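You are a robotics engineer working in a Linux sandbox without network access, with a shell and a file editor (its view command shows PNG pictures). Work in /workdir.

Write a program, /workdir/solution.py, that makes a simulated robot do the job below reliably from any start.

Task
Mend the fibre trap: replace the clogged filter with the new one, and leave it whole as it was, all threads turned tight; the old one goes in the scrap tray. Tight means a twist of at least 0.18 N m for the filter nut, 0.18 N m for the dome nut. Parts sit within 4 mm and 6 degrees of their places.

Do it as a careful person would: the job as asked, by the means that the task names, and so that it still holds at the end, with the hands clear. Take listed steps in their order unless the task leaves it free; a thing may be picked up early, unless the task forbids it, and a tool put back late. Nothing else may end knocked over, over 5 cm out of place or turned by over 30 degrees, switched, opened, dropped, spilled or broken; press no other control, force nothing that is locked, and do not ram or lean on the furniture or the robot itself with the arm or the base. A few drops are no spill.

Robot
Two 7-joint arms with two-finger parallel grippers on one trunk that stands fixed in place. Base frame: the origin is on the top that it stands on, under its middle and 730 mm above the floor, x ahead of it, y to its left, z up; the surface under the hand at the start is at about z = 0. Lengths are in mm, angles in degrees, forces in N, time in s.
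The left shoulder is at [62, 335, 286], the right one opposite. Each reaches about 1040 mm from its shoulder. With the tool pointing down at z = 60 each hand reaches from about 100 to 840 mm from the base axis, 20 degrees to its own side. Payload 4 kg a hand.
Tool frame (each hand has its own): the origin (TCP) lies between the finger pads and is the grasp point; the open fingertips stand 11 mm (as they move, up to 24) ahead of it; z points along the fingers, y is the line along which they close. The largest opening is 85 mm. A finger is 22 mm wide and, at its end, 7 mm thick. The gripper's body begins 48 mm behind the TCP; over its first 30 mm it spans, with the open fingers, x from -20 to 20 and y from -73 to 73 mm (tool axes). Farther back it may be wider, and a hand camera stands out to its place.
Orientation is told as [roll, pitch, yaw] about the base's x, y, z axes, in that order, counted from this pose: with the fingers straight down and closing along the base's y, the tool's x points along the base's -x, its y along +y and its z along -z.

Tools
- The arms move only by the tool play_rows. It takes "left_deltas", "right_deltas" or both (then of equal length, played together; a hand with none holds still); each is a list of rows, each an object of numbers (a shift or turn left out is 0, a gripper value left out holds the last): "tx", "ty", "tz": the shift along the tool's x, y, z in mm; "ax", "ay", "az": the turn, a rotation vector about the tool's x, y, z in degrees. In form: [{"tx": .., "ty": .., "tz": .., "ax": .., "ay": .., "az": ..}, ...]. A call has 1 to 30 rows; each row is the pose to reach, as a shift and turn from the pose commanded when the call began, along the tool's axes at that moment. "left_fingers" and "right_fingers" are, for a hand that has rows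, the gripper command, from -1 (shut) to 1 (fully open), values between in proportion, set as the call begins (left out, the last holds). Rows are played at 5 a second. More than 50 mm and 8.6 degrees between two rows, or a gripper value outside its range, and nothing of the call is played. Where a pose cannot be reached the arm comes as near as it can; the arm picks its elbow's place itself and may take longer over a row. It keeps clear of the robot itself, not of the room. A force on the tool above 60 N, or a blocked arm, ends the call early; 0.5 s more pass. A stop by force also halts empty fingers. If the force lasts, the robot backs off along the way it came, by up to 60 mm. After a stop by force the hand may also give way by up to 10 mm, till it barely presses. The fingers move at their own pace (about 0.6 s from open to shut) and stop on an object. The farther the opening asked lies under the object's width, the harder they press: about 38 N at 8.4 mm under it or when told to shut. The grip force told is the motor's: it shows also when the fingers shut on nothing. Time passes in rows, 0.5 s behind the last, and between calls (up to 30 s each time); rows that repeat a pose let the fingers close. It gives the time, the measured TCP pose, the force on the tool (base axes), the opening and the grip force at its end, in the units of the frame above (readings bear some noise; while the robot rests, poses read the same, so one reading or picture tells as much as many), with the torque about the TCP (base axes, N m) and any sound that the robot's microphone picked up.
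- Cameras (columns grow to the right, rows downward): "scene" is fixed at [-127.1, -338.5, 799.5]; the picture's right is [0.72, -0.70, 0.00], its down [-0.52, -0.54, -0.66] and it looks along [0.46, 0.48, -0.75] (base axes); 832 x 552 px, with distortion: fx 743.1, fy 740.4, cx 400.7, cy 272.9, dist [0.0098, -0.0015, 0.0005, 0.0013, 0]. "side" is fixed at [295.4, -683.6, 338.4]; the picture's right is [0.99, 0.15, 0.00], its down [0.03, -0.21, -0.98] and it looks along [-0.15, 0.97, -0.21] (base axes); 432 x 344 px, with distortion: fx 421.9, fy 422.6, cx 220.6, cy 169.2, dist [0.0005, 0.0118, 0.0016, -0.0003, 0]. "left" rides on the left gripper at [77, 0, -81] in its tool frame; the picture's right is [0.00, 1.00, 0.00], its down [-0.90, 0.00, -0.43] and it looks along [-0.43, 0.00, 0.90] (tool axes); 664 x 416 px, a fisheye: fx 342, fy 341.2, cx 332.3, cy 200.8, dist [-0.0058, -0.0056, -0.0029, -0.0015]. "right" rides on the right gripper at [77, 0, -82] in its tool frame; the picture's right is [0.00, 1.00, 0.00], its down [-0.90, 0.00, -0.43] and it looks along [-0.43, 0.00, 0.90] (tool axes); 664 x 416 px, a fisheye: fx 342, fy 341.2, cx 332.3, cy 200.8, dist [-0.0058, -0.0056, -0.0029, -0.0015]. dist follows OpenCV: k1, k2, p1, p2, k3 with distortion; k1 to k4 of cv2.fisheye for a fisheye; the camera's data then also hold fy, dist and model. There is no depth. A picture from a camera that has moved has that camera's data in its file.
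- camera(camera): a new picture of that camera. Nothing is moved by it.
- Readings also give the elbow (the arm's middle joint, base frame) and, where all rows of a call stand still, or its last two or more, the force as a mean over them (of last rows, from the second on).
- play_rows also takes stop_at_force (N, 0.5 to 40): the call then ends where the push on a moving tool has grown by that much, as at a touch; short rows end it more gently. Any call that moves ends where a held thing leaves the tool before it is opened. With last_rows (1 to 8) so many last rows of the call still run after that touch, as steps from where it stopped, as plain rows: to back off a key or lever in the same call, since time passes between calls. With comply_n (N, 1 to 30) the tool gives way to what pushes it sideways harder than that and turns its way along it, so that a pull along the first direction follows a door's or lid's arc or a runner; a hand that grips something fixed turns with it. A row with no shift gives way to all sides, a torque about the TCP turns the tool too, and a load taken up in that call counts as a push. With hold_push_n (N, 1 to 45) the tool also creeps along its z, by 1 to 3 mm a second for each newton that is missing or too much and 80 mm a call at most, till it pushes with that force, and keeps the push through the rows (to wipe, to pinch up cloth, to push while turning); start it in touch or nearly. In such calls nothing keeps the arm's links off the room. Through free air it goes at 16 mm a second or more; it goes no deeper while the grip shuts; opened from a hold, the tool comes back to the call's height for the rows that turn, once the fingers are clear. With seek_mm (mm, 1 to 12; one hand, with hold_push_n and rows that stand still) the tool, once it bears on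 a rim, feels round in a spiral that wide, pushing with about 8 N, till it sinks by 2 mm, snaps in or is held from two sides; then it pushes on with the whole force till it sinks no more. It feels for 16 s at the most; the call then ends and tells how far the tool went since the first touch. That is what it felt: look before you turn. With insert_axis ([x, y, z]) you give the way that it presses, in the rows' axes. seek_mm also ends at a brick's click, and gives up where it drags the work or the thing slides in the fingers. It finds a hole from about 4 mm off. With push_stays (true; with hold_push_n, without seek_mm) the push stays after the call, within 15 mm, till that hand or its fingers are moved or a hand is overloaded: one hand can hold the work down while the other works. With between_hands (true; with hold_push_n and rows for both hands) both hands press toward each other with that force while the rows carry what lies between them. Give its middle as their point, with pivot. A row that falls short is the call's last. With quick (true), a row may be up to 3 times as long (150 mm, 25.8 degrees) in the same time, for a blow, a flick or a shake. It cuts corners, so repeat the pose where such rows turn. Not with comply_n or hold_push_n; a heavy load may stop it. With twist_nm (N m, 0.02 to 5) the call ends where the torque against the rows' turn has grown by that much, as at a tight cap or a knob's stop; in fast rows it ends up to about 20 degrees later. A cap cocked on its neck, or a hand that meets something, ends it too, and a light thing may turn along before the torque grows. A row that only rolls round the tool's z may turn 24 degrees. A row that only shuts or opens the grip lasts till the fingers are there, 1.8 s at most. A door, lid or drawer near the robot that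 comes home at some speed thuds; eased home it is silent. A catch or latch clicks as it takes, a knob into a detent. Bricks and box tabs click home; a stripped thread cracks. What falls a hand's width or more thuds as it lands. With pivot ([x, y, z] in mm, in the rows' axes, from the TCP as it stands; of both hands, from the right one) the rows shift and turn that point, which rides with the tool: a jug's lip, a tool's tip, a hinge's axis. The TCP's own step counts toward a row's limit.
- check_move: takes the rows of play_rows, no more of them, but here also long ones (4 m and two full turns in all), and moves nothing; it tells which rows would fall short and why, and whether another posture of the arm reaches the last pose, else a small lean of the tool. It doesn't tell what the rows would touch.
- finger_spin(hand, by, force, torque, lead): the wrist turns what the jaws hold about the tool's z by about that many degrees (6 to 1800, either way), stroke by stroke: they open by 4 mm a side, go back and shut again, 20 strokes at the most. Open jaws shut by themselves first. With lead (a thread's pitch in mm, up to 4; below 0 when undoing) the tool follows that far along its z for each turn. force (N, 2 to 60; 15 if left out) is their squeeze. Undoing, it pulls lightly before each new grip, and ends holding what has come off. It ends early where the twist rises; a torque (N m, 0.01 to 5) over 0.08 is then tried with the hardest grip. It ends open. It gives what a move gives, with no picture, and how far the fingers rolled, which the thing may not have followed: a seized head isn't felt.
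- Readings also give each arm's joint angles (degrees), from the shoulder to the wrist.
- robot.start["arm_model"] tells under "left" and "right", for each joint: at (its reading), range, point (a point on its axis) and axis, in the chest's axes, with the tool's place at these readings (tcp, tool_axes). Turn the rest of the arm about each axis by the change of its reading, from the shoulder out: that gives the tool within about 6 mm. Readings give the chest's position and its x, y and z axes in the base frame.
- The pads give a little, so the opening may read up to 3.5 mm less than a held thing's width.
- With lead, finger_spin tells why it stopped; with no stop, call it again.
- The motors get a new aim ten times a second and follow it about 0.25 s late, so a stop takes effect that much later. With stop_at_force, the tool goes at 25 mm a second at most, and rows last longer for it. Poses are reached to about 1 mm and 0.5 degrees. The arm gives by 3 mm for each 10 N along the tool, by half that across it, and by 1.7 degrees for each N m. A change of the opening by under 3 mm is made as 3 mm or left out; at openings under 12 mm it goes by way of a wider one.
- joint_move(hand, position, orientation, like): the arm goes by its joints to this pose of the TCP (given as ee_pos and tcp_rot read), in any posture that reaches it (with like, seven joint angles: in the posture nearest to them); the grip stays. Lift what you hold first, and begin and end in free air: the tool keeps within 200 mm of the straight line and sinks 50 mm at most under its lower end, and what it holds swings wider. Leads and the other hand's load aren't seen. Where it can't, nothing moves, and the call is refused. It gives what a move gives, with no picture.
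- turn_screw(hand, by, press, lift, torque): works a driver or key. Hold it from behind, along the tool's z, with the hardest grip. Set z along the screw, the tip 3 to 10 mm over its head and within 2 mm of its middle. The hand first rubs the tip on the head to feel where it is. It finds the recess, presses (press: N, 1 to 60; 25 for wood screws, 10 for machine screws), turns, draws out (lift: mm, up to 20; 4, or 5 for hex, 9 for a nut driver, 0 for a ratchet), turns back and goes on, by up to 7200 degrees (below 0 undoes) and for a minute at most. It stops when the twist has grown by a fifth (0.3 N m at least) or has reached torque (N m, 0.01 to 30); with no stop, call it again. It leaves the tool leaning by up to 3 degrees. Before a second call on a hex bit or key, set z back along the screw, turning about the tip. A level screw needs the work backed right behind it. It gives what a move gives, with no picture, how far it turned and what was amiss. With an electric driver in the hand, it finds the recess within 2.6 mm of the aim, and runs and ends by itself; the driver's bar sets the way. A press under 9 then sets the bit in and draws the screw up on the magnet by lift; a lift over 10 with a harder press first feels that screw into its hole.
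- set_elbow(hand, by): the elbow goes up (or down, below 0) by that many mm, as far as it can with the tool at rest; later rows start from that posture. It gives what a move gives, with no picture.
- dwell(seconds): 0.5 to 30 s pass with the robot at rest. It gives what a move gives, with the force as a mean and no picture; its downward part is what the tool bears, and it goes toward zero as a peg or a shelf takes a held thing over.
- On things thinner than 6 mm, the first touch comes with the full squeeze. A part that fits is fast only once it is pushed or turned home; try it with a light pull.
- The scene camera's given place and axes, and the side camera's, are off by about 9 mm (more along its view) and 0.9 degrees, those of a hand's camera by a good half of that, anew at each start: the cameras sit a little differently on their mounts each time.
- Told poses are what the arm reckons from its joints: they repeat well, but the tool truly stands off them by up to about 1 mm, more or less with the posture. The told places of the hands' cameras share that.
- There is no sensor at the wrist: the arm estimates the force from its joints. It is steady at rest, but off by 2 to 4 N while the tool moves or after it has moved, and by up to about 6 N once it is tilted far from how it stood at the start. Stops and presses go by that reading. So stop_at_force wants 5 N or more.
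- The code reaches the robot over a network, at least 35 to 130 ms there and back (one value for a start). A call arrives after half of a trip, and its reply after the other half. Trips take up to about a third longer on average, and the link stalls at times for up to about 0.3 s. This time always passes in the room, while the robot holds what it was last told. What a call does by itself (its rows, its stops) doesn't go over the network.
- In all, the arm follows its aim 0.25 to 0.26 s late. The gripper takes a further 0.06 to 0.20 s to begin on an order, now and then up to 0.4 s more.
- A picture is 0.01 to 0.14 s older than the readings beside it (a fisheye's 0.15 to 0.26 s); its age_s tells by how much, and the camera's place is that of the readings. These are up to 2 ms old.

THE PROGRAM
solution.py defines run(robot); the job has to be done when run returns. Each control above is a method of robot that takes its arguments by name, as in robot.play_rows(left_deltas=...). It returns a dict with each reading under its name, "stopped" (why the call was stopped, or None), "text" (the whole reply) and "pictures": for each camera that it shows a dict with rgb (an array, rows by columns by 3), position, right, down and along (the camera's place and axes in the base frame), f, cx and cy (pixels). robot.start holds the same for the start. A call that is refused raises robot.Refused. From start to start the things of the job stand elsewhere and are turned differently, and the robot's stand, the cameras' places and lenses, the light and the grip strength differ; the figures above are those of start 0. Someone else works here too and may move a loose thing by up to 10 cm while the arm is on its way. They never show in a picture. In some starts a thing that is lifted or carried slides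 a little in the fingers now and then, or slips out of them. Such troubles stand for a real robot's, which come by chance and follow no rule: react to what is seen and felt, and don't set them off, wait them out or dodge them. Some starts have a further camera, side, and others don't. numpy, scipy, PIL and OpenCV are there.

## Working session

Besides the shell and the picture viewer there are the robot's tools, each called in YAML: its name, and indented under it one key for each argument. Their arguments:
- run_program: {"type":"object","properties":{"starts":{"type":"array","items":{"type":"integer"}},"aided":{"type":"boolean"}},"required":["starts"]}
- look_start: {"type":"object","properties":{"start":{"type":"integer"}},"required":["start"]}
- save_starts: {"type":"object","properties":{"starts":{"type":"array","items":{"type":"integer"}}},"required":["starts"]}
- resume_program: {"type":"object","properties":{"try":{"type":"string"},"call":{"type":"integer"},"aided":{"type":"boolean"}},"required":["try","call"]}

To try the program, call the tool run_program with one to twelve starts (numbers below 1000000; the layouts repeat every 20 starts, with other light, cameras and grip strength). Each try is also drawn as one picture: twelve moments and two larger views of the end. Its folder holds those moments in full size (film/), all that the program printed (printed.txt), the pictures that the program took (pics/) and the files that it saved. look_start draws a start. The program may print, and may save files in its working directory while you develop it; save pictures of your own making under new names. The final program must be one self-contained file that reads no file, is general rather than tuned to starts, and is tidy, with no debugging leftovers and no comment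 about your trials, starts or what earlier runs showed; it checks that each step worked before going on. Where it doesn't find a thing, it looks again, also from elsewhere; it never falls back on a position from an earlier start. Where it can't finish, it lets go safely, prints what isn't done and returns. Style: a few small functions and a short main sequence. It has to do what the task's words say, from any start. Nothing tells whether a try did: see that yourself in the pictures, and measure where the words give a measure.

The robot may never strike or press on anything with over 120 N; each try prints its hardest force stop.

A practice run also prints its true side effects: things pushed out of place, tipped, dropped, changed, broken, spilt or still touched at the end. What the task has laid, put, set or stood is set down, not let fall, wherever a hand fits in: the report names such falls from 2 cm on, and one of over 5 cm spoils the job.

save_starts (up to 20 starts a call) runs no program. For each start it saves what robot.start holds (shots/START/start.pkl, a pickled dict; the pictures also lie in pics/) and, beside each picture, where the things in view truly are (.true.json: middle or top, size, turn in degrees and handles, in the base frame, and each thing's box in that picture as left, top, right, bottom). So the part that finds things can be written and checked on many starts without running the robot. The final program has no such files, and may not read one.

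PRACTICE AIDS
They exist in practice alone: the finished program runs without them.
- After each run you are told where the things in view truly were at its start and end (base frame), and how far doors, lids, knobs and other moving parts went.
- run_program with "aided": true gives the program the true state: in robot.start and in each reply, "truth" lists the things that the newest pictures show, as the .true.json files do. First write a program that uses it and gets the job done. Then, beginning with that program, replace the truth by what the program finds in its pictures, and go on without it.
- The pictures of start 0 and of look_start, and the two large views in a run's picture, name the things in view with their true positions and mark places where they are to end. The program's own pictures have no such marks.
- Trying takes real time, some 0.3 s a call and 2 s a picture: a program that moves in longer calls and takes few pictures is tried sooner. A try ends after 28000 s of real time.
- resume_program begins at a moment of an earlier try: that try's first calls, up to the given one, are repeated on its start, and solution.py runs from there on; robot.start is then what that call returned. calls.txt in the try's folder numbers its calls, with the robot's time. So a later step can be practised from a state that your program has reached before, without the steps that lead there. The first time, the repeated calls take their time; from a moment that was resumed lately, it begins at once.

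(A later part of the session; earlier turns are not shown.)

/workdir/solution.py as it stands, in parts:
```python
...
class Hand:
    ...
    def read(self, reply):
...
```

```bash
cd /workdir && cat src/c_job.py
```

```text
# ------------------------------------------------------------------ the bench

TABLE = 520                 # the map of the table reaches this far from the trap
AHEAD = np.array([260.0, 0.0, 0.0])     # the search for the trap begins round here
TWIST = 0.32                # N m that the wrist must feel at a nut; its reading is only good to about 0.1
TIP = 40                    # the lean of a hand that tips a part over
LEANS = (0, -20, 20, -TIP, TIP)         # of a hand that can't get at a thing upright
HIGH = 340.0                # a height of the TCP that clears everything on the table
# Upright cylinders as x, y, radius and the height of their top; for the hand, of their foot over the fingertips.
PLATE = [(70, 28, 55, 8), (70, -28, 55, 8)]
TRAP_SHAPE = [(0, 0, 68, 161), (STUD, 0, 20, 70), *PLATE]
OPEN_TRAP = [(0, 0, 55, 35), (0, 0, 30, 112), (65, 0, 12, 50), (STUD, 0, 12, 70), (0, -70, 20, 45), (0, -88, 20, 45)]
HAND_SHAPE = [(0, 50, 27, 44), (80, 28, 28, 84), (0, 0, 65, 124)]


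@dataclass(eq=False)
class Part:
    name: str
    kind: Kind
    mark: int = 2           # it belongs on the left stud, the right one or the rod
    loose: bool = False     # it is out of the trap
    place: np.ndarray = None
    yaw: float = 0.0
    top: np.ndarray = None  # the way that its top faces, if it has fallen
    tried: tuple = ()       # yaws at which the hand has come for it in vain

    @property
    def shape(self):
        radius = math.hypot(self.kind.radius, self.kind.height / 2 * (self.top is not None))
        return [(0, 0, radius, self.kind.height)] + [(STUD, 0, 18, 6)] * (self.kind is DOME)

    @property
    def yaws(self):
        """The turns at which it may look different."""
        return self.yaw + np.arange(-90, 90, {DOME: 2, TRAY: 10}[self.kind]) if self.kind in (DOME, TRAY) else [0.0]

    def sightings(self, view, near, reach):
        if self.top is not None:
            return postures(view, self.kind, near, reach)
        return sightings(view, self.kind, near, reach, self.yaws, 1 + (reach > 20))

    def note(self, seen):
        if self.tried and apart(seen.place, self.place) > 15:
            self.tried = ()
        self.place, self.yaw, self.top = seen.place, seen.yaw, seen.top


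def cylinders(shape, place, yaw):
    """A shape that is alike at both ends, set down at a place: centre, radius and top of each cylinder."""
    return [(place + spin(yaw) @ [x, y, 0] * end, radius, place[2] + top)
            for x, y, radius, top in shape for end in ((1, -1) if x else (1,))]


class Bench:
    """What is known of the table and the things on it, and the hand that is at work there."""

    def __init__(self, robot):
        self.hands = [Hand(robot, "left"), Hand(robot, "right")]
        self.hand = None
        self.centre, self.ears = AHEAD, 90.0
        self.open_table = np.zeros(2 * [2 * TABLE + 1])     # the room round each point, the job's things aside
        self.berths = {}            # room on the table that is kept free for the large parts
        self.lost = None            # a part that has left the fingers and is yet to be found
        self.shunned = []           # spots where something was in the way
        self.old_filter = Part("clogged filter", OLD_FILTER)
        self.new_filter = Part("new filter", NEW_FILTER, loose=True)
        self.tray = Part("scrap tray", TRAY, loose=True)
        self.dome, self.lid, self.sleeve = Part("dome", DOME), Part("lid", LID), Part("sleeve", SLEEVE)
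        self.covers = [Part("left dome nut", DOME_NUT, 0), Part("right dome nut", DOME_NUT, 1), self.dome,
                       Part("filter nut", FILTER_NUT), self.lid, self.sleeve]

    def others(self, part):
        return [p for p in (self.tray, self.new_filter, self.old_filter, *self.covers)
                if p is not part and p.loose and p.place is not None]

    def room(self, points):
        """How far points lie from anything on the table that is no part of the job."""
        x, y, _ = np.clip(points - self.centre + TABLE, 0, 2 * TABLE).astype(int).T
        return self.open_table[y, x]

    def floor(self, place):
        """The height of what a fallen part lies on there: the trap's plate, or else the table."""
        return 6.0 * all(abs((place - self.centre) @ spin(self.ears))[:2] < [104, 67])

    def plausible(self, part, place):
        """Whether a loose part can be at a place: not in another, nor behind what may only bear a picture of it."""
        taken = [p for p in self.others(part) if TRAY not in (p.kind, part.kind)]
        return (apart(place, self.centre) > 68 and self.room(np.linspace(self.centre, place, 40)).min() > -10
                and all(apart(place, p.place) > 0.7 * (p.kind.radius + part.kind.radius) for p in taken))

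    def outside(self, points):
        """How far points lie outside the middle of the table, where a leaning wrist meets no wall."""
        return apart(points, np.clip(points, [150, -250, 0], [self.centre[0] + 150, 250, 0]))

    def spots(self, tray=None):
        """Where a part might be stood: on the near side of the table, or in the tray."""
        if tray:
            offsets = 3 * grid(8).reshape(-1, 3)
            return at_height(tray.place, 4) + offsets[norm(offsets, axis=1) < 25]
        return np.array(list(product(np.arange(70, self.centre[0] + 75, 10), np.arange(-270, 271, 10), [0.0])))

    def seat(self, hand, part):
        return at_height(hand.marks[part.mark], part.kind.seat)

    def fitters(self, part):
        """The hands for which a part's seat is not too near."""
        return [hand for hand in self.hands if apart(self.seat(hand, part), hand.shoulder) > NEAREST + 5]

    def facing(self, hand, part):
        """A hand's yaw for a part in the trap: its camera over a stud and clear of the dome."""
        if part.kind is DOME_NUT:
            return self.ears + 180 * (part.mark == 0)
        middle = hand.middle(self.centre)
        return middle + wrap(self.ears + 90 * (part.kind is DOME) - middle, 180)


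def use(bench, hand):
    """Let this hand work, with the other one at rest."""
    if hand is not bench.hand:
        withdraw(bench)
        bench.hand = hand
        hand.swing(at_height(bench.centre, HIGH), hand.middle(bench.centre))
    return hand


def cross(bench, goal):
    """Go over a place at a height that clears what stands on the way; gives the height for hovering."""
    hand = bench.hand
    height = max(215.0, hand.load.kind.hold + 140 if hand.load else 0)
    z = height if bench.room(np.linspace(hand.aim, goal, 30)).min() > 15 else height + 130
    for point in (at_height(hand.aim, z), at_height(goal, z)):
        if norm(point - hand.aim) > 3:
            hand.move(point)
    return height


def rise(bench):
    """Bring the working hand high over the trap, upright."""
    cross(bench, bench.centre)
    bench.hand.lean = 0.0
    bench.hand.move(at_height(bench.centre, HIGH))


def withdraw(bench):
    if bench.hand:
        rise(bench)
        bench.hand.rest()
        bench.hand = None


def travel(bench, hand, place, yaw, lean=0.0):
    """Go and hover over a place. Far ways lead by the trap, where there is room to turn the hand."""
    use(bench, hand)
    if apart(place, hand.aim) > 130 or abs(wrap(yaw - hand.aim_yaw)) > 10 or lean != hand.lean:
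        cross(bench, bench.centre)
        if abs(hand.swivel) > 40 and not hand.load:
            rise(bench)
            hand.swing(hand.aim, yaw)
        hand.lean = lean
        hand.move(hand.aim, yaw)
    height = cross(bench, place)
    hand.move(at_height(place, height), yaw)


def crowding(bench, part, places, yaw, lean, obstacles):
    """For each place, a figure that grows as the part and the hand on it come near anything else."""
    kind, axes = part.kind, tool_axes(0, lean, yaw)
    tips = (kind.hold - FINGERS if part.top is None else 4) * UP
    shape = [(tips + axes @ [x, y * side, -z], radius) for side in (-1, 1)
             for x, y, radius, z in HAND_SHAPE + [(0, kind.width / 2 + 14, 14, 0)]]
    shape.append((kind.height * UP + axes @ [30, 0, -45], 12))      # the camera's line of sight to it
    shape += [(centre, radius) for centre, radius, _ in cylinders(part.shape, 0 * UP, yaw + 90)]
    gaps = []
    for foot, radius in shape:
        gaps.append(bench.room(places + foot) - radius)
        lowest = foot[2] - 15 - radius * abs(axes[2, 0])
        gaps += [apart(places + foot, centre) - radius - size for centre, size, top in obstacles if top > lowest]
    return np.exp(-np.array(gaps) / 12).sum(0)


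def stances(bench, part, hands, places, yaws=range(0, 360, 15), leans=(0,), ignore=None):
    """Ways to hold a part at one of some places, as hand, place, yaw and lean; those with the most room first."""
    tight = bench.dome.loose and (part.top is not None or apart(places, bench.centre).max() < 130)
    obstacles = cylinders(OPEN_TRAP + PLATE * (len(places) > 1) if tight else TRAP_SHAPE, bench.centre, bench.ears)
    obstacles += [(axis, 75, math.inf) for axis in (0 * UP, *(hand.shoulder for hand in bench.hands))]
    obstacles += [c for p in bench.others(part) if p is not ignore for c in cylinders(p.shape, p.place, p.yaw)]
    obstacles += [(centre, radius, 0 if part.kind.thread else top)
                  for p, berth in bench.berths.items() if p is not part for centre, radius, top in berth]
    aside, outside, options = apart(places, places.mean(0)), bench.outside(places), []
    dislike = 0.3 * (aside / (aside.max() + 1)) ** 2 + sum(2 * (apart(places, spot) < 30) for spot in bench.shunned)
    dislike += 3 * np.all([abs(apart(places, hand.shoulder) - 460) > 180 for hand in bench.fitters(part)], axis=0)
    for hand, yaw, lean in product(hands, yaws, leans):
        way, longest = hand.reach(places + 215 * UP, tool_axes(0, lean, yaw))
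        margin = np.minimum(norm(way, axis=1) - NEAREST, longest - norm(way, axis=1))
        wrist = np.maximum(abs(wrap(yaw - hand.middle(places))),
                           abs(hand.wound(places, yaw) - hand.middle(bench.centre)))
        cost = (crowding(bench, part, places, yaw, lean, obstacles) + np.exp(-margin / 25) + 0.05 * (wrist / 90) ** 2
                + dislike + 0.1 * (hand is not bench.hand) + 3 * (hand not in bench.fitters(part)) + abs(lean) / 10
                + 2 * sum(abs(wrap(yaw - tried, 180)) < 25 for tried in part.tried))
        if abs(lean) == TIP:
            cost += np.where(wrist > 60, math.inf, outside / 30)
        cost[(margin < 0) | (wrist > 140) | (bench.outside(way + hand.shoulder) > outside + 1)] = math.inf
        if cost.min() < math.inf:
            options.append((cost.min(), hand, places[cost.argmin()], yaw, lean))
    require(options, f"the {part.name} is out of reach")
    return [option[1:] for option in sorted(options, key=lambda option: option[0])]


def go_to_best(bench, part, options):
    """Hover in the first stance from which the arm can go down to the part's height; gives that stance."""
    for hand, place, yaw, lean in options:
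        if use(bench, hand).reaches(at_height(bench.centre, 215), place + part.kind.hold * UP, yaw, lean):
            travel(bench, hand, place, yaw, lean)
            return hand, place, yaw
    raise Trouble(f"the {part.name} is out of reach")


# ------------------------------------------------------------------ finding

def tour(bench):
    """Pictures of the table from above, from one place after another."""
    if bench.hand:
        rise(bench)
    for y, turn in product((0, -170, 170), (-90, 90)):
        point = at_height(bench.centre + [-30, y, 0], HIGH + 40)
        hand = use(bench, bench.hands[y > 0])
        hand.move(at_height(hand.aim, point[2]))
        hand.move(point, hand.middle(point) + turn)
        yield hand.look()


def locate(bench, part, views, reach, least=0.5):
    """Take a part's place from the best of its sightings near the last known one; False if there is none."""
    near = bench.centre if part.place is None else part.place
    found = [seen for view in views for seen in part.sightings(view, near, reach)
             if seen.quality > least and bench.plausible(part, seen.place)]
    if found:
        part.note(max(found, key=lambda seen: seen.quality))
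    return bool(found)


def search(bench, part):
    """Look for a part all over the table."""
    part.place = bench.centre
    require(any(locate(bench, part, [view], 480, 0.6) for view in tour(bench)), f"the {part.name} is not to be seen")


def watch(bench, hand):
    """Look whether the loose things still stand where they did; True if one has been moved."""
    view, moved = hand.look(), False
    for part in bench.others(hand.load):
        before = part.place
        if apart(before, hand.pos) < 300 and sight(view, part.kind, before, 8, [part.yaw]).quality < 0.35:
            locate(bench, part, [view], 115, 0.65)
            moved |= apart(part.place, before) > 10
    return moved


def look_round(bench, hand, marks):
    """Pictures of the trap from all sides, which also put the hand's camera right."""
    use(bench, hand)
    middle, views = hand.middle(bench.centre), []
    for z, turn, side in zip(4 * [320] + 4 * [220], (-120, -40, 40, 120, 120, 40, -40, -120), 4 * (-65, 65)):
        hand.move(at_height(bench.centre + side * along(middle + 90), z), middle + turn)
        views.append(hand.look())
    hand.mount, marks = calibrate(views, marks)
    hand.marks = np.array([*marks[:2], marks[:2].mean(0)])
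    return views


def survey(bench):
    """Find the trap, the tray, the new filter and the free room on the table."""
    if not bench.hand:
        for hand in bench.hands:
            hand.rest()
    bench.centre = AHEAD
    marks = next((m for m in (find_marks(view, bench.centre) for view in tour(bench)) if m is not None), None)
    require(marks is not None, "the trap is not to be seen")
    bench.centre = at_height(marks[2], 0)
    views = [view for hand in bench.hands for view in look_round(bench, hand, marks)]
    left, right, rod = np.mean([hand.marks for hand in bench.hands], axis=0)
    bench.centre, bench.ears = at_height(rod, 0), bearing(left - right)
    for part in (bench.tray, bench.new_filter):
        if not locate(bench, part, views[:4] + views[8:12], 400, 0.6):
            search(bench, part)
    bare = np.any([bare_table(view, bench.centre, TABLE) for view in views], axis=0)
    known = [c for p in bench.others(None) for c in cylinders(p.shape, p.place, p.yaw)]
    for centre, radius, _ in known + cylinders(TRAP_SHAPE, bench.centre, bench.ears):
        bare |= apart(bench.centre + grid(TABLE), centre) < radius + 25
    bench.open_table = distances(distances(~bare) < 12) - 12
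    for part in (bench.dome, bench.sleeve, bench.lid):
        _, place, yaw, _ = stances(bench, part, bench.hands, bench.spots())[0]
        bench.berths[part] = cylinders(part.shape, place, yaw + 90)


def approach(bench, part, hands, leans=LEANS):
    """Hover over a loose thing that has just been seen there; gives the hand."""
< truncated lines 300-425 >
...and, tray=None):
    """Stand the held part on a free spot of the table, or in the tray."""
    part = hand.load
    place, yaw = go_to_spot(bench, hand, hand.lean, tray)
    check_load(hand)
    hand.settle(place, yaw)
    lower(hand, place[2] + 20)
    lower(hand, place[2] - (0 if part.kind is SLEEVE else 3), 1.5, 7)
    if hand.held[2] > place[2] + 8:
        check_load(hand)
    require_down(bench, hand, place, 10)
    let_go(hand, place[2])
    confirm(hand, part, part.place, 8)


def touch_down(bench, hand, place, yaw):
    """Lower the held part, whichever way up it is, till it touches the table."""
    size = hand.load.kind.height / 2
    hand.settle(place, yaw)
    lower(hand, size + 28)
    lower(hand, -12, 1.5, 7)
    require_down(bench, hand, place, size + 18)


def lay_down(bench, hand, lean):
    """Take the held part to a free spot, and let go of it there with the hand leaning so."""
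    touch_down(bench, hand, *go_to_spot(bench, hand, lean))
    let_go(hand, 0)


def pinch(bench, part, yaws=range(0, 360, 15), leans=(TIP, -TIP)):
    """Come at a fallen part from the trap's side, and grip it with the fingertips; gives the hand."""
    place = part.place
    near = place + 10 * along(bearing(bench.centre - place)) * (apart(place, bench.centre) > 130)
    hand, _, yaw = go_to_best(bench, part, stances(bench, part, bench.hands, near[None], yaws, leans))
    hand.move(hand.aim, gap=part.kind.width + 14)
    part.tried += (yaw,)
    for z in (part.kind.width + 25, 33, 25.5 if hand.lean else 28):
        hand.settle(place - hand.lean / 6 * along(yaw), yaw)        # the pads' lower corners near its middle
        require(lower(hand, place[2] + z, 3) or hand.held[2] < place[2] + 28, "something is in the fingers' way")
    grasp(hand, part)
    return hand


def turn_over(bench, nut):
    """Give a fallen nut a quarter turn: from its top onto its rim, or from there onto its foot."""
    hand = pinch(bench, nut) if nut.top[2] else pinch(bench, nut, bearing(nut.top) + [0, 180], [0])
    lay_down(bench, hand, -hand.lean or -TIP * np.sign(nut.top @ along(hand.aim_yaw)))


def stand_up(bench, part):
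    """Lay a fallen filter where the hand has room to lean, grip it anew leaning one way, and tip it the other."""
    hand = pinch(bench, part, bearing(part.top) + [0, 180], LEANS)
    options = stances(bench, part, [hand], bench.spots(), leans=[TIP])
    _, place, yaw = go_to_best(bench, part, [(*option[:3], hand.lean) for option in options])
    touch_down(bench, hand, place, yaw)
    part.place, part.top, hand.load, hand.lean = place, along(yaw), None, TIP
    hand.grip(part.kind.width + 6)
    require(hand.feel(at_height(place, 33)), "something is in the hand's way")
    grasp(hand, part)
    lay_down(bench, hand, -TIP)


def draw_out(bench, nut):
    """Move a fallen nut away from the foot of an arm, where only a hand that leans far can get at it."""
    search(bench, nut)
    hand = pinch(bench, nut)
    hand.feel(hand.aim + 40 * along(bearing(bench.centre - hand.aim)) + 15 * UP)
    lay_down(bench, hand, hand.lean)


def set_upright(bench, part):
    """Take a close look at a nut or filter that has fallen, and turn it till it stands."""
    kind = part.kind
    if kind.thread and any(apart(part.place, hand.shoulder) < 150 for hand in bench.hands):
        draw_out(bench, part)
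    for _ in range(6):
        part.place = at_height(part.place, bench.floor(part.place))
        hand = approach(bench, part, bench.hands)
        hand.move(hand.aim + at_height(part.place - hand.held, 0), gap=kind.width + 14)
        lower(hand, kind.height + 46)
        confirm(hand, part, part.place, 7)
        if part.top[2] > 0:
            part.top = None
            return
        (turn_over if kind.thread else stand_up)(bench, part)
    raise Trouble(f"the {part.name} does not stand upright")


def line_up(hand, place):
    """Bring the held part exactly over a place in the trap, the dome with its ears over the studs."""
    check_load(hand)
    require(abs(hand.hang[0]) < 3 or not hand.load.loose, "it has slid in the fingers")
    hand.settle(place, bearing(hand.marks[0] - hand.marks[1]) - hand.skew if hand.load.kind is DOME else hand.aim_yaw)
    require(apart(hand.held, place) < 2.5, "the hand does not get over the seat")


def insert(bench, hand):
    """Lower the held part onto its seat in the trap; a nut goes as far as its thread."""
    part, kind = hand.load, hand.load.kind
    seat = bench.seat(hand, part) + kind.thread * UP
    home = seat[2] + (4 if kind.thread else 7)
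    line_up(hand, seat)
    for aside in (0 * UP, 0 * UP, *(0.8 * along(angle) for angle in (0, 180, 90, 270))):
        lower(hand, kind.entry + 6)
        line_up(hand, seat + aside)
        lower(hand, seat[2] - 3, 1.5, 7)
        if hand.held[2] > home and kind not in (DOME, SLEEVE):
            hand.seek()
            lower(hand, seat[2] - 3, 1.5, 7)
        if hand.held[2] < home:
            let_go(hand, seat[2])
            confirm(hand, part, seat, 3.5)
            part.loose = False
            return
    raise Trouble(f"the {part.name} does not go on")


def wrench_hand(bench, part):
    """The hand whose wrist has the most play at a part in the trap."""
    return min(bench.hands, key=lambda hand: abs(wrap(bench.facing(hand, part) - hand.middle(bench.centre))))


def stroke_angle(nut):
    """How far a nut can be turned in one go with the hand clear of the dome."""
    return 60.0 if nut.kind is DOME_NUT else 120.0


def unscrew(hand, nut):
    """Turn the nut between the fingers, stroke by stroke, till a light pull raises it."""
    kind, angle = nut.kind, stroke_angle(nut)
    middle = hand.aim_yaw
    for turns in np.arange(angle, 360 * (kind.thread / PITCH + 3), angle) / 360:
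        point = nut.place + (kind.hold + min(turns * PITCH, kind.thread)) * UP
        hand.move(point, middle - angle / 2, gap=kind.width + 14)
        hand.move(point, middle + angle / 2, gap=0)
        require(hand.holds(kind), f"the fingers have missed the {nut.name}")
        if turns > 1 and turns * 360 % 120 < 1:
            z = hand.pos[2]
            hand.move(point + 4 * UP, step=2)
            if hand.pos[2] - z > 2.3:
                hand.move(hand.aim, middle)
                nut.place = at_height(hand.pos, hand.pos[2] - kind.hold)
                return
    raise Trouble(f"the {nut.name} does not come off")


def draw_tight(hand, nut, angle, idle):
    """Turn a nut on in short steps with the hardest grip; True once the torque has risen well over its idle reading."""
    point, yaw, twists = hand.aim, hand.aim_yaw, [0.0]
    hand.grip(0)
    for turn in np.arange(6, angle + 1, 6):
        hand.move(point, yaw - turn)
        twists.append(hand.twist - idle)
        if sum(twists[-2:]) / 2 > TWIST:
            return True
    return False


def tighten(bench, nut):
    """Run a nut down with a grip that slips before the thread can suffer, then draw it tight."""
    hand, kind, angle = wrench_hand(bench, nut), nut.kind, stroke_angle(nut)
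    nut.place, first = bench.seat(hand, nut), bench.facing(hand, nut) + angle / 2
    travel(bench, hand, nut.place, first)
    straddle(hand, nut)
    point, strokes, idle = hand.aim, round(360 * kind.thread / PITCH / angle) + 1, []
    for count in range(strokes + 8):
        hand.move(point, first, gap=kind.width + 14)
        idle.append(hand.twist)
        if count < strokes:
            hand.move(point, first - angle, gap=kind.width - 4)
            require(hand.holds(kind), f"the fingers have missed the {nut.name}")
        elif draw_tight(hand, nut, angle, np.mean(idle)):
            hand.move(point + 25 * UP, gap=kind.width + 14, step=10)
            return confirm(hand, nut, nut.place, 2)
    raise Trouble(f"the {nut.name} does not get tight")


# ------------------------------------------------------------------ the job

def sleeve_stays(hand, height, tolerance):
    """Raise the lid by so much, and see whether the sleeve stays down; a raised hem seems to lie farther back."""
    require(lower(hand, LID.seat + height, 3, 15), "the lid sticks")
    view, seat = hand.look(), at_height(hand.marks[2], SLEEVE.seat)
    found = [seen for reach in (4, 12) for seen in sightings(view, HEM, seat, reach, [hand.yaw]) if seen.quality > 0.6]
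    return bool(found) and (found[0].place - seat) @ along(hand.yaw) < tolerance


def free_lid(hand):
    """The sleeve may cling to the lid: rock the lid on the rod's tip till it comes away alone."""
    for angle in (9, 13, 17, 17, 20, 20):
        if sleeve_stays(hand, 20, 2):
            break
        hand.rock(angle)
    require(sleeve_stays(hand, 37, 6.5), "the sleeve clings to the lid")


def find_perch(hand, part):
    """What has come up with the lid may now stand above its seat and off its middle: note where."""
    hand.grip(part.kind.width + 14)
    require(lower(hand, part.place[2] + part.kind.height + FINGERS + 25), "something is in the hand's way")
    view = hand.look()
    found = [sight(view, part.kind, part.place + z * UP, 12) for z in range(0, 18, 3)]
    best = max(found, key=lambda seen: seen.quality)
    if best.quality > max(found[0].quality, 0.5):
        part.note(best)


def take_out(bench, hand, part, lean=0):
    """Grip a part in the trap and raise it off its seat."""
    part.place, part.yaw = bench.seat(hand, part), bench.ears
    travel(bench, hand, part.place, bench.facing(hand, part), lean)
    if part.kind in (SLEEVE, OLD_FILTER):
        find_perch(hand, part)
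    straddle(hand, part)
    if part.kind.thread:
        unscrew(hand, part)
    grasp(hand, part)
    if part.kind is LID:
        free_lid(hand)
    lift(hand, part)


def fetch(bench, part, hands, leans):
    """Pick up a loose part; gives the hand."""
    hand = approach(bench, part, hands, leans)
    straddle(hand, part)
    grasp(hand, part)
    lift(hand, part)
    return hand


def remove(bench, part):
    """Take a part off the trap and stand it aside."""
    bench.berths.pop(part, None)
    if not part.loose:
        hands = [wrench_hand(bench, part)] if part.kind is DOME_NUT else bench.hands
        hand = stances(bench, part, hands, bench.spots())[0][0]
        take_out(bench, hand, part)
        set_down(bench, hand)


def scrap(bench, part):
    """Take the clogged filter out and stand it in the tray."""
    if part.top is not None:
        set_upright(bench, part)
    approach(bench, bench.tray, bench.hands)
    spots = bench.spots(bench.tray)
    hand, _, _, lean = stances(bench, part, bench.hands, spots, leans=LEANS[:2], ignore=bench.tray)[0]
    if part.loose:
        fetch(bench, part, [hand], [lean])
    else:
        take_out(bench, hand, part, lean)
    set_down(bench, hand, bench.tray)


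def refit(bench, part):
    """Put a part on the trap, and tighten it if it is a nut. One that is hard to get at first goes to a free spot."""
    if part.top is not None:
        set_upright(bench, part)
    if part.loose:
        hand = fetch(bench, part, bench.hands, LEANS)
        if hand.lean or hand not in bench.fitters(part):
            set_down(bench, hand)
            hand = fetch(bench, part, bench.fitters(part), [0])
        yaw = bench.ears - hand.skew if part.kind is DOME else bench.facing(hand, part)
        travel(bench, hand, bench.seat(hand, part), yaw)
        insert(bench, hand)
    if part.kind.thread:
        tighten(bench, part)


def take_askew(bench, hand, dome):
    """If the dome sits askew on the trap, grip it along its neck and stand it on the table; else False."""
    views = []
    for turn in (-120, -40, 40, 120):
        hand.move(at_height(bench.centre, 270), hand.middle(bench.centre) + turn)
        views.append(hand.look())
    mouth = find_mouth(views, at_height(bench.centre, DOME.seat + DOME.height))
    if mouth.quality < 0.3:
        return False
    middle, tips = hand.middle(bench.centre), mouth.place - 22 * mouth.top
    yaw = middle + wrap(bearing(mouth.top) - middle, 180)
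    hand.lean = math.degrees(math.asin(mouth.top @ along(yaw)))
    hand.move(at_height(mouth.place, 230), yaw, gap=DOME.width + 20)
    hand.settle(tips, yaw)
    require(lower(hand, tips[2] + 22, 3) or hand.held[2] < tips[2] + 32, "something is in the fingers' way")
    dome.place, dome.yaw = mouth.place - DOME.height * mouth.top, bench.ears
    grasp(hand, dome)
    require(lower(hand, 130, 3, 15), "the dome sticks")
    lay_down(bench, hand, 0)
    return True


def find_lost(bench, hand, part):
    """Look for a part that has left the fingers: on its seat, under the hand, and then everywhere."""
    view, seat = hand.look(), bench.seat(hand, part) + part.kind.thread * UP
    part.loose = sight(view, part.kind, seat, 3, part.yaws).quality < 0.45
    part.place, part.top = at_height(hand.held, 0), UP if part.loose and part.kind.solids else None
    if part.loose and not locate(bench, part, [view], 115, 0.55):
        if not (part.kind is DOME and take_askew(bench, hand, part)):
            search(bench, part)


def recover(bench):
    """After a mishap, put down what the hand still holds, raise the hand, and find what it has lost."""
    hand = bench.hand
    if not hand:
        return
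    part, bench.lost = hand.load, None if hand.load else bench.lost
    if part:
        clear = part.loose and lower(hand, max(hand.held[2], 125), 4, 15)
        if not (clear and part.kind.thread) and carries(hand):
            return set_down(bench, hand) if clear else insert(bench, hand)
        if clear and hand.gap > 2 and hand.force > 2:
            lay_down(bench, hand, hand.lean)
        hand.load, bench.lost = None, part
    hand.grip(min((part.kind.width if part else hand.gap) + 14, 80))
    hand.move(at_height(hand.aim, max(hand.aim[2], 215)), step=15)
    if bench.lost:
        find_lost(bench, hand, bench.lost)
        bench.lost = None


def leave(bench):
    """Let down whatever the hand still holds till it rests, and withdraw."""
    hand = bench.hand
    if hand and hand.load:
        lower(hand, -25, 2, 7)
        let_go(hand, hand.held[2])
    withdraw(bench)


def attempt(bench, step, *part):
    """Do a step, with fresh tries after a mishap; False if it can't be done."""
    for tries in range(8):
        try:
            if tries:
                recover(bench)
            step(bench, *part)
            return True
        except (Trouble, bench.hands[0].robot.Refused) as trouble:
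            print(f"{step.__name__}: {trouble}")
    return False


def run(robot):
    bench = Bench(robot)
    steps = [(survey,), *((remove, part) for part in bench.covers), (scrap, bench.old_filter),
             *((refit, part) for part in (bench.new_filter, *reversed(bench.covers)))]
    while steps and attempt(bench, *steps[0]):
        steps.pop(0)
    if steps:
        attempt(bench, recover)
    attempt(bench, leave)
    left = [f"{step[0].__name__} the {step[1].name}" for step in steps if step[1:]]
    print("Not done: " + ", ".join(left) if left else "The trap is mended.")
```

```bash
cd /workdir && sed -i 's/if mouth.quality < 0.3:/if mouth.quality < 0.5:/' src/c_job.py && awk 'length>120' src/*.py; dev/build.sh && cp solution.py dev/final_v10.py && rm -rf dev/src_v10 && cp -r src dev/src_v10 && python3 -c "import ast;ast.parse(open('solution.py').read())" && python3 -m pyflakes solution.py 2>/dev/null; wc -l solution.py; diff dev/final_v9.py solution.py | head -150
```

```text
1298 solution.py
1298 solution.py
125a126
> MOUTH = Kind(circle(17, 0), (), radius=17, height=0, solids=((17, [0], 255), (15, [0], 0)))
295a297,310
> def find_mouth(views, near):
>     """The middle of the dome's mouth and the way that it faces, from several views of a dome that may be tilted."""
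>     tops = [UP] + [UP + slope * along(angle) for slope in (0.2, 0.4) for angle in range(0, 360, 30)]
>     best = Sighting(near, 0.0, 0.0)
>     for reach, lifts in ((65, range(-6, 25, 4)), (6, range(-4, 5, 2))):
>         near, best.quality = best.place, 0.0
>         for top, lift in product(tops, lifts):
>             place, top = near + lift * UP, top / norm(top)
>             score = np.mean([match(view, figure(view, MOUTH, place, top), place, reach)[0] for view in views], axis=0)
>             if score.max() > best.quality:
>                 best = Sighting((place + grid(reach)).reshape(-1, 3)[score.argmax()], 0.0, score.max(), top)
>     return best
> 
> 
566a582
>         self.lost = None            # a part that has left the fingers and is yet to be found
607a624,627
>     def fitters(self, part):
>         """The hands for which a part's seat is not too near."""
>         return [hand for hand in self.hands if apart(self.seat(hand, part), hand.shoulder) > NEAREST + 5]
> 
689a710
>     dislike += 3 * np.all([abs(apart(places, hand.shoulder) - 460) > 180 for hand in bench.fitters(part)], axis=0)
696c717
<                 + dislike + 0.1 * (hand is not bench.hand) + abs(lean) / 10
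---
>                 + dislike + 0.1 * (hand is not bench.hand) + 3 * (hand not in bench.fitters(part)) + abs(lean) / 10
1014a1036
>     require(apart(hand.held, place) < 2.5, "the hand does not get over the seat")
1182c1204
<         if hand.lean:
---
>         if hand.lean or hand not in bench.fitters(part):
1184c1206
<             hand = fetch(bench, part, bench.hands, [0])
---
>             hand = fetch(bench, part, bench.fitters(part), [0])
1191a1214,1235
> def take_askew(bench, hand, dome):
>     """If the dome sits askew on the trap, grip it along its neck and stand it on the table; else False."""
>     views = []
>     for turn in (-120, -40, 40, 120):
>         hand.move(at_height(bench.centre, 270), hand.middle(bench.centre) + turn)
>         views.append(hand.look())
>     mouth = find_mouth(views, at_height(bench.centre, DOME.seat + DOME.height))
>     if mouth.quality < 0.5:
>         return False
>     middle, tips = hand.middle(bench.centre), mouth.place - 22 * mouth.top
>     yaw = middle + wrap(bearing(mouth.top) - middle, 180)
>     hand.lean = math.degrees(math.asin(mouth.top @ along(yaw)))
>     hand.move(at_height(mouth.place, 230), yaw, gap=DOME.width + 20)
>     hand.settle(tips, yaw)
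>     require(lower(hand, tips[2] + 22, 3) or hand.held[2] < tips[2] + 32, "something is in the fingers' way")
>     dome.place, dome.yaw = mouth.place - DOME.height * mouth.top, bench.ears
>     grasp(hand, dome)
>     require(lower(hand, 130, 3, 15), "the dome sticks")
>     lay_down(bench, hand, 0)
>     return True
> 
> 
1198c1242,1243
<         search(bench, part)
---
>         if not (part.kind is DOME and take_askew(bench, hand, part)):
>             search(bench, part)
1206c1251
<     part = hand.load
---
>     part, bench.lost = hand.load, None if hand.load else bench.lost
1213c1258
<         hand.load = None
---
>         hand.load, bench.lost = None, part
1216,1217c1261,1263
<     if part:
<         find_lost(bench, hand, part)
---
>     if bench.lost:
>         find_lost(bench, hand, bench.lost)
>         bench.lost = None
```

run_program:
  starts: [252,255,260,261,262,263,265,267,269,270,271,276]

```text
start 252: the program ran to its end; ended at 2524 s after 1211 calls; force stops 0; side effects: none; picture: runs/070_start252/film.png
truly, at the start (base frame, mm): new filter middle [414.0, -201.0, 34.0], turned 3.0 degrees; foam sleeve middle [287.0, -20.0, 51.0], turned -90.0 degrees; filter lid middle [287.0, -20.0, 92.0], turned -90.0 degrees; trap dome middle [287.0, -20.0, 106.0], turned -90.0 degrees; filter nut middle [287.0, -20.0, 105.0], turned -90.0 degrees; dome nut middle [287.0, 68.0, 63.0], turned -90.0 degrees; dome nut middle [287.0, -108.0, 63.0], turned -90.0 degrees; scrap tray top [221.0, 202.0, 4.0], turned -29.0 degrees; fibre trap leaflet middle [506.0, 74.0, 133.0], turned -77.0 degrees; scrap tray middle [221.0, 202.0, 15.0], turned -29.0 degrees; clamp bar middle [297.0, -377.0, 21.0], turned 0.0 degrees; clamp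 bar middle [297.0, -425.0, 21.0], turned 0.0 degrees
truly, at the end (base frame, mm): new filter middle [287.0, -20.0, 48.0], turned 94.0 degrees; foam sleeve middle [287.0, -21.0, 51.0], turned -91.0 degrees; filter lid middle [287.0, -20.0, 91.0], turned -90.0 degrees; trap dome middle [288.0, -21.0, 106.0], turned -90.0 degrees; filter nut middle [287.0, -20.0, 105.0], turned 132.0 degrees; dome nut middle [287.0, 68.0, 63.0], turned 25.0 degrees; dome nut middle [287.0, -108.0, 63.0], turned -175.0 degrees; clogged filter middle [222.0, 203.0, 38.0], turned -103.0 degrees; scrap tray top [221.0, 202.0, 4.0], turned -29.0 degrees
The trap is mended.

start 255: the program ran to its end; ended at 2489 s after 1217 calls; force stops 0; side effects: none; picture: runs/070_start255/film.png
truly, at the start (base frame, mm): new filter middle [186.0, -209.0, 34.0], turned -8.0 degrees; foam sleeve middle [237.0, 30.0, 51.0], turned -90.0 degrees; filter lid middle [237.0, 30.0, 92.0], turned -90.0 degrees; trap dome middle [237.0, 30.0, 106.0], turned -90.0 degrees; filter nut middle [237.0, 30.0, 105.0], turned -90.0 degrees; dome nut middle [237.0, 118.0, 63.0], turned -90.0 degrees; dome nut middle [237.0, -58.0, 63.0], turned -90.0 degrees; scrap tray top [295.0, 316.0, 4.0], turned -117.0 degrees; fibre trap leaflet middle [503.0, 76.0, 133.0], turned -91.0 degrees; clamp bar middle [247.0, -327.0, 21.0], turned 0.0 degrees; scrap tray middle [295.0, 316.0, 15.0], turned -117.0 degrees; clamp bar middle [247.0, -375.0, 21.0], turned 0.0 degrees; strip holder middle [247.0, -393.0, 9.0], turned -90.0 degrees
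truly, at the end (base frame, mm): new filter middle [238.0, 30.0, 48.0], turned 98.0 degrees; foam sleeve middle [237.0, 30.0, 51.0], turned -90.0 degrees; filter lid middle [237.0, 30.0, 91.0], turned -85.0 degrees; trap dome middle [238.0, 30.0, 106.0], turned -90.0 degrees; filter nut middle [237.0, 30.0, 105.0], turned -111.0 degrees; dome nut middle [237.0, 118.0, 63.0], turned -29.0 degrees; dome nut middle [237.0, -58.0, 63.0], turned -8.0 degrees; clogged filter middle [283.0, 295.0, 38.0], turned -108.0 degrees; scrap tray top [295.0, 316.0, 4.0], turned -117.0 degrees
The trap is mended.

start 260: the program ran to its end; ended at 2571 s after 1293 calls; force stops 0; side effects: none; picture: runs/070_start260/film.png
truly, at the start (base frame, mm): new filter middle [295.0, -162.0, 34.0], turned 53.0 degrees; foam sleeve middle [237.0, 30.0, 51.0], turned -90.0 degrees; filter lid middle [237.0, 30.0, 92.0], turned -90.0 degrees; trap dome middle [237.0, 30.0, 106.0], turned -90.0 degrees; filter nut middle [237.0, 30.0, 105.0], turned -90.0 degrees; dome nut middle [237.0, 118.0, 63.0], turned -90.0 degrees; dome nut middle [237.0, -58.0, 63.0], turned -90.0 degrees; scrap tray top [336.0, 334.0, 4.0], turned -105.0 degrees; fibre trap leaflet middle [483.0, -1.0, 133.0], turned -90.0 degrees; scrap tray middle [336.0, 334.0, 15.0], turned -105.0 degrees; clamp bar middle [247.0, -327.0, 21.0], turned 0.0 degrees; clamp bar middle [247.0, -375.0, 21.0], turned 0.0 degrees; strip holder middle [247.0, -393.0, 9.0], turned -90.0 degrees; heating strip middle [247.0, -420.0, 19.0], turned 0.0 degrees
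truly, at the end (base frame, mm): new filter middle [238.0, 30.0, 48.0], turned -7.0 degrees; foam sleeve middle [237.0, 30.0, 51.0], turned -90.0 degrees; filter lid middle [237.0, 29.0, 91.0], turned -90.0 degrees; trap dome middle [237.0, 29.0, 106.0], turned -90.0 degrees; filter nut middle [237.0, 30.0, 105.0], turned -120.0 degrees; dome nut middle [237.0, 118.0, 63.0], turned -7.0 degrees; dome nut middle [237.0, -58.0, 63.0], turned -48.0 degrees; clogged filter middle [354.0, 334.0, 38.0], turned -30.0 degrees; scrap tray top [336.0, 334.0, 4.0], turned -105.0 degrees
refit: it has slid in the fingers
The trap is mended.

start 261: the program ran to its end; ended at 2559 s after 1268 calls; force stops 0; side effects: none; picture: runs/070_start261/film.png
truly, at the start (base frame, mm): new filter middle [223.0, -208.0, 34.0], turned -86.0 degrees; foam sleeve middle [237.0, -20.0, 51.0], turned -90.0 degrees; filter lid middle [237.0, -20.0, 92.0], turned -90.0 degrees; trap dome middle [237.0, -20.0, 106.0], turned -90.0 degrees; filter nut middle [237.0, -20.0, 105.0], turned -90.0 degrees; dome nut middle [237.0, 68.0, 63.0], turned -90.0 degrees; dome nut middle [237.0, -108.0, 63.0], turned -90.0 degrees; scrap tray top [364.0, 250.0, 4.0], turned -75.0 degrees; fibre trap leaflet middle [484.0, -125.0, 133.0], turned -96.0 degrees; scrap tray middle [364.0, 250.0, 15.0], turned -75.0 degrees; clamp bar middle [247.0, -377.0, 21.0], turned 0.0 degrees; clamp bar middle [247.0, -425.0, 21.0], turned 0.0 degrees
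truly, at the end (base frame, mm): new filter middle [237.0, -20.0, 48.0], turned -102.0 degrees; foam sleeve middle [237.0, -20.0, 51.0], turned -87.0 degrees; filter lid middle [237.0, -20.0, 91.0], turned -90.0 degrees; trap dome middle [237.0, -19.0, 106.0], turned -90.0 degrees; filter nut middle [237.0, -20.0, 105.0], turned 30.0 degrees; dome nut middle [237.0, 68.0, 63.0], turned -29.0 degrees; dome nut middle [237.0, -108.0, 63.0], turned -26.0 degrees; clogged filter middle [372.0, 252.0, 38.0], turned -32.0 degrees; scrap tray top [364.0, 250.0, 4.0], turned -75.0 degrees
The trap is mended.

start 262: the program ran to its end; ended at 2610 s after 1263 calls; force stops 0; side effects: none; picture: runs/070_start262/film.png
truly, at the start (base frame, mm): new filter middle [111.0, -106.0, 34.0], turned -25.0 degrees; foam sleeve middle [237.0, 30.0, 51.0], turned -90.0 degrees; filter lid middle [237.0, 30.0, 92.0], turned -90.0 degrees; trap dome middle [237.0, 30.0, 106.0], turned -90.0 degrees; filter nut middle [237.0, 30.0, 105.0], turned -90.0 degrees; dome nut middle [237.0, 118.0, 63.0], turned -90.0 degrees; dome nut middle [237.0, -58.0, 63.0], turned -90.0 degrees; scrap tray top [240.0, 245.0, 4.0], turned -125.0 degrees; fibre trap leaflet middle [528.0, 110.0, 133.0], turned -90.0 degrees; scrap tray middle [240.0, 245.0, 15.0], turned -125.0 degrees; clamp bar middle [247.0, -327.0, 21.0], turned 0.0 degrees; clamp bar middle [247.0, -375.0, 21.0], turned 0.0 degrees
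truly, at the end (base frame, mm): new filter middle [237.0, 30.0, 48.0], turned -68.0 degrees; foam sleeve middle [236.0, 30.0, 51.0], turned -92.0 degrees; filter lid middle [237.0, 30.0, 91.0], turned -90.0 degrees; trap dome middle [237.0, 30.0, 106.0], turned -90.0 degrees; filter nut middle [237.0, 30.0, 105.0], turned -132.0 degrees; dome nut middle [237.0, 118.0, 63.0], turned -2.0 degrees; dome nut middle [237.0, -58.0, 63.0], turned -31.0 degrees; scrap tray top [240.0, 245.0, 4.0], turned -125.0 degrees
The trap is mended.

start 263: the program ran to its end; ended at 2625 s after 1254 calls; force stops 0; side effects: none; picture: runs/070_start263/film.png
truly, at the start (base frame, mm): new filter middle [129.0, -193.0, 34.0], turned -176.0 degrees; foam sleeve middle [287.0, -70.0, 51.0], turned -90.0 degrees; filter lid middle [287.0, -70.0, 92.0], turned -90.0 degrees; trap dome middle [287.0, -70.0, 106.0], turned -90.0 degrees; filter nut middle [287.0, -70.0, 105.0], turned -90.0 degrees; dome nut middle [287.0, 18.0, 63.0], turned -90.0 degrees; dome nut middle [287.0, -158.0, 63.0], turned -90.0 degrees; scrap tray top [274.0, 129.0, 4.0], turned -102.0 degrees; fibre trap leaflet middle [489.0, -67.0, 133.0], turned -97.0 degrees; clamp bar middle [297.0, -427.0, 21.0], turned 0.0 degrees; clamp bar middle [297.0, -475.0, 21.0], turned 0.0 degrees; strip holder middle [297.0, -493.0, 9.0], turned -90.0 degrees; heating strip middle [297.0, -520.0, 19.0], turned 0.0 degrees; insulating bar middle [297.0, -562.0, 25.0], turned 0.0 degrees; scrap tray middle [274.0, 129.0, 15.0], turned -102.0 degrees
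truly, at the end (base frame, mm): new filter middle [287.0, -70.0, 48.0], turned 51.0 degrees; foam sleeve middle [287.0, -69.0, 51.0], turned -90.0 degrees; filter lid middle [287.0, -70.0, 91.0], turned -91.0 degrees; trap dome middle [287.0, -69.0, 106.0], turned -90.0 degrees; filter nut middle [287.0, -70.0, 105.0], turned -112.0 degrees; dome nut middle [287.0, 18.0, 63.0], turned -7.0 degrees; dome nut middle [287.0, -158.0, 63.0], turned -25.0 degrees; clogged filter middle [277.0, 135.0, 38.0], turned -105.0 degrees; scrap tray top [274.0, 129.0, 4.0], turned -102.0 degrees
The trap is mended.

start 265: the program ran to its end; ended at 2493 s after 1213 calls; force stops 0; side effects: none; picture: runs/070_start265/film.png
truly, at the start (base frame, mm): new filter middle [198.0, -135.0, 34.0], turned -175.0 degrees; foam sleeve middle [237.0, 30.0, 51.0], turned -90.0 degrees; filter lid middle [237.0, 30.0, 92.0], turned -90.0 degrees; trap dome middle [237.0, 30.0, 106.0], turned -90.0 degrees; filter nut middle [237.0, 30.0, 105.0], turned -90.0 degrees; dome nut middle [237.0, 118.0, 63.0], turned -90.0 degrees; dome nut middle [237.0, -58.0, 63.0], turned -90.0 degrees; scrap tray top [343.0, 339.0, 4.0], turned -86.0 degrees; fibre trap leaflet middle [479.0, 2.0, 133.0], turned -88.0 degrees; scrap tray middle [343.0, 339.0, 15.0], turned -86.0 degrees
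truly, at the end (base frame, mm): new filter middle [237.0, 31.0, 48.0], turned 79.0 degrees; foam sleeve middle [237.0, 32.0, 51.0], turned -91.0 degrees; filter lid middle [237.0, 30.0, 91.0], turned -90.0 degrees; trap dome middle [238.0, 30.0, 106.0], turned -90.0 degrees; filter nut middle [237.0, 30.0, 105.0], turned -118.0 degrees; dome nut middle [237.0, 118.0, 63.0], turned -47.0 degrees; dome nut middle [237.0, -58.0, 63.0], turned 101.0 degrees; clogged filter middle [355.0, 344.0, 38.0], turned -1.0 degrees; scrap tray top [343.0, 339.0, 4.0], turned -86.0 degrees
The trap is mended.

start 267: the program ran to its end; ended at 2520 s after 1265 calls; force stops 0; side effects: none; picture: runs/070_start267/film.png
truly, at the start (base frame, mm): new filter middle [223.0, -278.0, 34.0], turned -16.0 degrees; foam sleeve middle [237.0, -20.0, 51.0], turned -90.0 degrees; filter lid middle [237.0, -20.0, 92.0], turned -90.0 degrees; trap dome middle [237.0, -20.0, 106.0], turned -90.0 degrees; filter nut middle [237.0, -20.0, 105.0], turned -90.0 degrees; dome nut middle [237.0, 68.0, 63.0], turned -90.0 degrees; dome nut middle [237.0, -108.0, 63.0], turned -90.0 degrees; scrap tray top [374.0, 275.0, 4.0], turned -125.0 degrees; fibre trap leaflet middle [494.0, -84.0, 133.0], turned -99.0 degrees; scrap tray middle [374.0, 275.0, 15.0], turned -125.0 degrees; clamp bar middle [247.0, -377.0, 21.0], turned 0.0 degrees; clamp bar middle [247.0, -425.0, 21.0], turned 0.0 degrees; strip holder middle [247.0, -443.0, 9.0], turned -90.0 degrees
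truly, at the end (base frame, mm): new filter middle [237.0, -20.0, 48.0], turned -166.0 degrees; foam sleeve middle [237.0, -21.0, 51.0], turned -89.0 degrees; filter lid middle [237.0, -19.0, 91.0], turned -100.0 degrees; trap dome middle [237.0, -19.0, 106.0], turned -90.0 degrees; filter nut middle [237.0, -20.0, 105.0], turned 124.0 degrees; dome nut middle [237.0, 68.0, 63.0], turned -20.0 degrees; dome nut middle [237.0, -108.0, 63.0], turned -98.0 degrees; clogged filter middle [379.0, 274.0, 38.0], turned -13.0 degrees; scrap tray top [374.0, 275.0, 4.0], turned -125.0 degrees
remove: it slipped out of the fingers
The trap is mended.

start 269: the program ran to its end; ended at 2554 s after 1208 calls; force stops 0; side effects: none; picture: runs/070_start269/film.png
truly, at the start (base frame, mm): new filter middle [164.0, -124.0, 34.0], turned -65.0 degrees; foam sleeve middle [237.0, 30.0, 51.0], turned -90.0 degrees; filter lid middle [237.0, 30.0, 92.0], turned -90.0 degrees; trap dome middle [237.0, 30.0, 106.0], turned -90.0 degrees; filter nut middle [237.0, 30.0, 105.0], turned -90.0 degrees; dome nut middle [237.0, 118.0, 63.0], turned -90.0 degrees; dome nut middle [237.0, -58.0, 63.0], turned -90.0 degrees; scrap tray top [184.0, 235.0, 4.0], turned -91.0 degrees; fibre trap leaflet middle [477.0, 71.0, 133.0], turned -78.0 degrees; scrap tray middle [184.0, 235.0, 15.0], turned -91.0 degrees; clamp bar middle [247.0, -327.0, 21.0], turned 0.0 degrees; clamp bar middle [247.0, -375.0, 21.0], turned 0.0 degrees
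truly, at the end (base frame, mm): new filter middle [237.0, 30.0, 48.0], turned -5.0 degrees; foam sleeve middle [237.0, 30.0, 51.0], turned -88.0 degrees; filter lid middle [237.0, 30.0, 91.0], turned -90.0 degrees; trap dome middle [238.0, 29.0, 106.0], turned -90.0 degrees; filter nut middle [237.0, 30.0, 105.0], turned -114.0 degrees; dome nut middle [237.0, 118.0, 63.0], turned -30.0 degrees; dome nut middle [237.0, -58.0, 63.0], turned -85.0 degrees; clogged filter middle [193.0, 230.0, 38.0], turned 167.0 degrees; scrap tray top [184.0, 235.0, 4.0], turned -91.0 degrees
The trap is mended.

start 270: the program ran to its end; ended at 2569 s after 1278 calls; force stops 0; side effects: none; picture: runs/070_start270/film.png
truly, at the start (base frame, mm): new filter middle [260.0, -243.0, 34.0], turned 106.0 degrees; foam sleeve middle [237.0, -70.0, 51.0], turned -90.0 degrees; filter lid middle [237.0, -70.0, 92.0], turned -90.0 degrees; trap dome middle [237.0, -70.0, 106.0], turned -90.0 degrees; filter nut middle [237.0, -70.0, 105.0], turned -90.0 degrees; dome nut middle [237.0, 18.0, 63.0], turned -90.0 degrees; dome nut middle [237.0, -158.0, 63.0], turned -90.0 degrees; scrap tray top [412.0, 206.0, 4.0], turned -117.0 degrees; fibre trap leaflet middle [456.0, -146.0, 133.0], turned -99.0 degrees; scrap tray middle [412.0, 206.0, 15.0], turned -117.0 degrees; clamp bar middle [247.0, -427.0, 21.0], turned 0.0 degrees; clamp bar middle [247.0, -475.0, 21.0], turned 0.0 degrees; strip holder middle [247.0, -493.0, 9.0], turned -90.0 degrees; heating strip middle [247.0, -520.0, 19.0], turned 0.0 degrees
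truly, at the end (base frame, mm): new filter middle [237.0, -71.0, 48.0], turned 91.0 degrees; foam sleeve middle [236.0, -71.0, 51.0], turned -102.0 degrees; filter lid middle [237.0, -70.0, 91.0], turned -82.0 degrees; trap dome middle [237.0, -70.0, 106.0], turned -90.0 degrees; filter nut middle [237.0, -70.0, 105.0], turned -107.0 degrees; dome nut middle [237.0, 18.0, 63.0], turned -34.0 degrees; dome nut middle [237.0, -158.0, 63.0], turned -134.0 degrees; clogged filter middle [414.0, 209.0, 38.0], turned -16.0 degrees
The trap is mended.

start 271: the program ran to its end; ended at 2627 s after 1245 calls; force stops 0; side effects: none; picture: runs/070_start271/film.png
truly, at the start (base frame, mm): new filter middle [354.0, -201.0, 34.0], turned -41.0 degrees; foam sleeve middle [337.0, 30.0, 51.0], turned -90.0 degrees; filter lid middle [337.0, 30.0, 92.0], turned -90.0 degrees; trap dome middle [337.0, 30.0, 106.0], turned -90.0 degrees; filter nut middle [337.0, 30.0, 105.0], turned -90.0 degrees; dome nut middle [337.0, 118.0, 63.0], turned -90.0 degrees; dome nut middle [337.0, -58.0, 63.0], turned -90.0 degrees; scrap tray top [374.0, 255.0, 4.0], turned 92.0 degrees; fibre trap leaflet middle [576.0, -12.0, 133.0], turned -91.0 degrees; scrap tray middle [374.0, 255.0, 15.0], turned 92.0 degrees; clamp bar middle [347.0, -327.0, 21.0], turned 0.0 degrees; clamp bar middle [347.0, -375.0, 21.0], turned 0.0 degrees; strip holder middle [347.0, -393.0, 9.0], turned -90.0 degrees; heating strip middle [347.0, -420.0, 19.0], turned 0.0 degrees; insulating bar middle [347.0, -462.0, 25.0], turned 0.0 degrees
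truly, at the end (base frame, mm): new filter middle [337.0, 30.0, 48.0], turned 157.0 degrees; foam sleeve middle [338.0, 29.0, 51.0], turned -105.0 degrees; filter lid middle [337.0, 30.0, 91.0], turned -89.0 degrees; trap dome middle [338.0, 30.0, 106.0], turned -90.0 degrees; filter nut middle [337.0, 30.0, 105.0], turned -46.0 degrees; dome nut middle [337.0, 118.0, 63.0], turned 107.0 degrees; dome nut middle [337.0, -58.0, 63.0], turned -46.0 degrees; clogged filter middle [379.0, 258.0, 38.0], turned 30.0 degrees; scrap tray top [374.0, 255.0, 4.0], turned 92.0 degrees
refit: the sleeve is not where it should be
The trap is mended.

start 276: the program ran to its end; ended at 2612 s after 1244 calls; force stops 0; side effects: none; picture: runs/070_start276/film.png
truly, at the start (base frame, mm): new filter middle [360.0, -219.0, 34.0], turned -46.0 degrees; foam sleeve middle [337.0, -20.0, 51.0], turned -90.0 degrees; filter lid middle [337.0, -20.0, 92.0], turned -90.0 degrees; trap dome middle [337.0, -20.0, 106.0], turned -90.0 degrees; filter nut middle [337.0, -20.0, 105.0], turned -90.0 degrees; dome nut middle [337.0, 68.0, 63.0], turned -90.0 degrees; dome nut middle [337.0, -108.0, 63.0], turned -90.0 degrees; scrap tray top [313.0, 293.0, 4.0], turned -118.0 degrees; fibre trap leaflet middle [610.0, -53.0, 133.0], turned -92.0 degrees; clamp bar middle [347.0, -377.0, 21.0], turned 0.0 degrees; scrap tray middle [313.0, 293.0, 15.0], turned -118.0 degrees; clamp bar middle [347.0, -425.0, 21.0], turned 0.0 degrees; strip holder middle [347.0, -443.0, 9.0], turned -90.0 degrees; heating strip middle [347.0, -470.0, 19.0], turned 0.0 degrees
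truly, at the end (base frame, mm): new filter middle [337.0, -20.0, 48.0], turned -107.0 degrees; foam sleeve middle [336.0, -20.0, 51.0], turned -105.0 degrees; filter lid middle [336.0, -20.0, 91.0], turned -105.0 degrees; trap dome middle [338.0, -19.0, 106.0], turned -90.0 degrees; filter nut middle [337.0, -20.0, 105.0], turned 138.0 degrees; dome nut middle [337.0, 68.0, 63.0], turned -13.0 degrees; dome nut middle [337.0, -108.0, 63.0], turned 37.0 degrees; clogged filter middle [341.0, 288.0, 38.0], turned -31.0 degrees; scrap tray top [313.0, 293.0, 4.0], turned -118.0 degrees
refit: the sleeve is not where it should be
The trap is mended.
```

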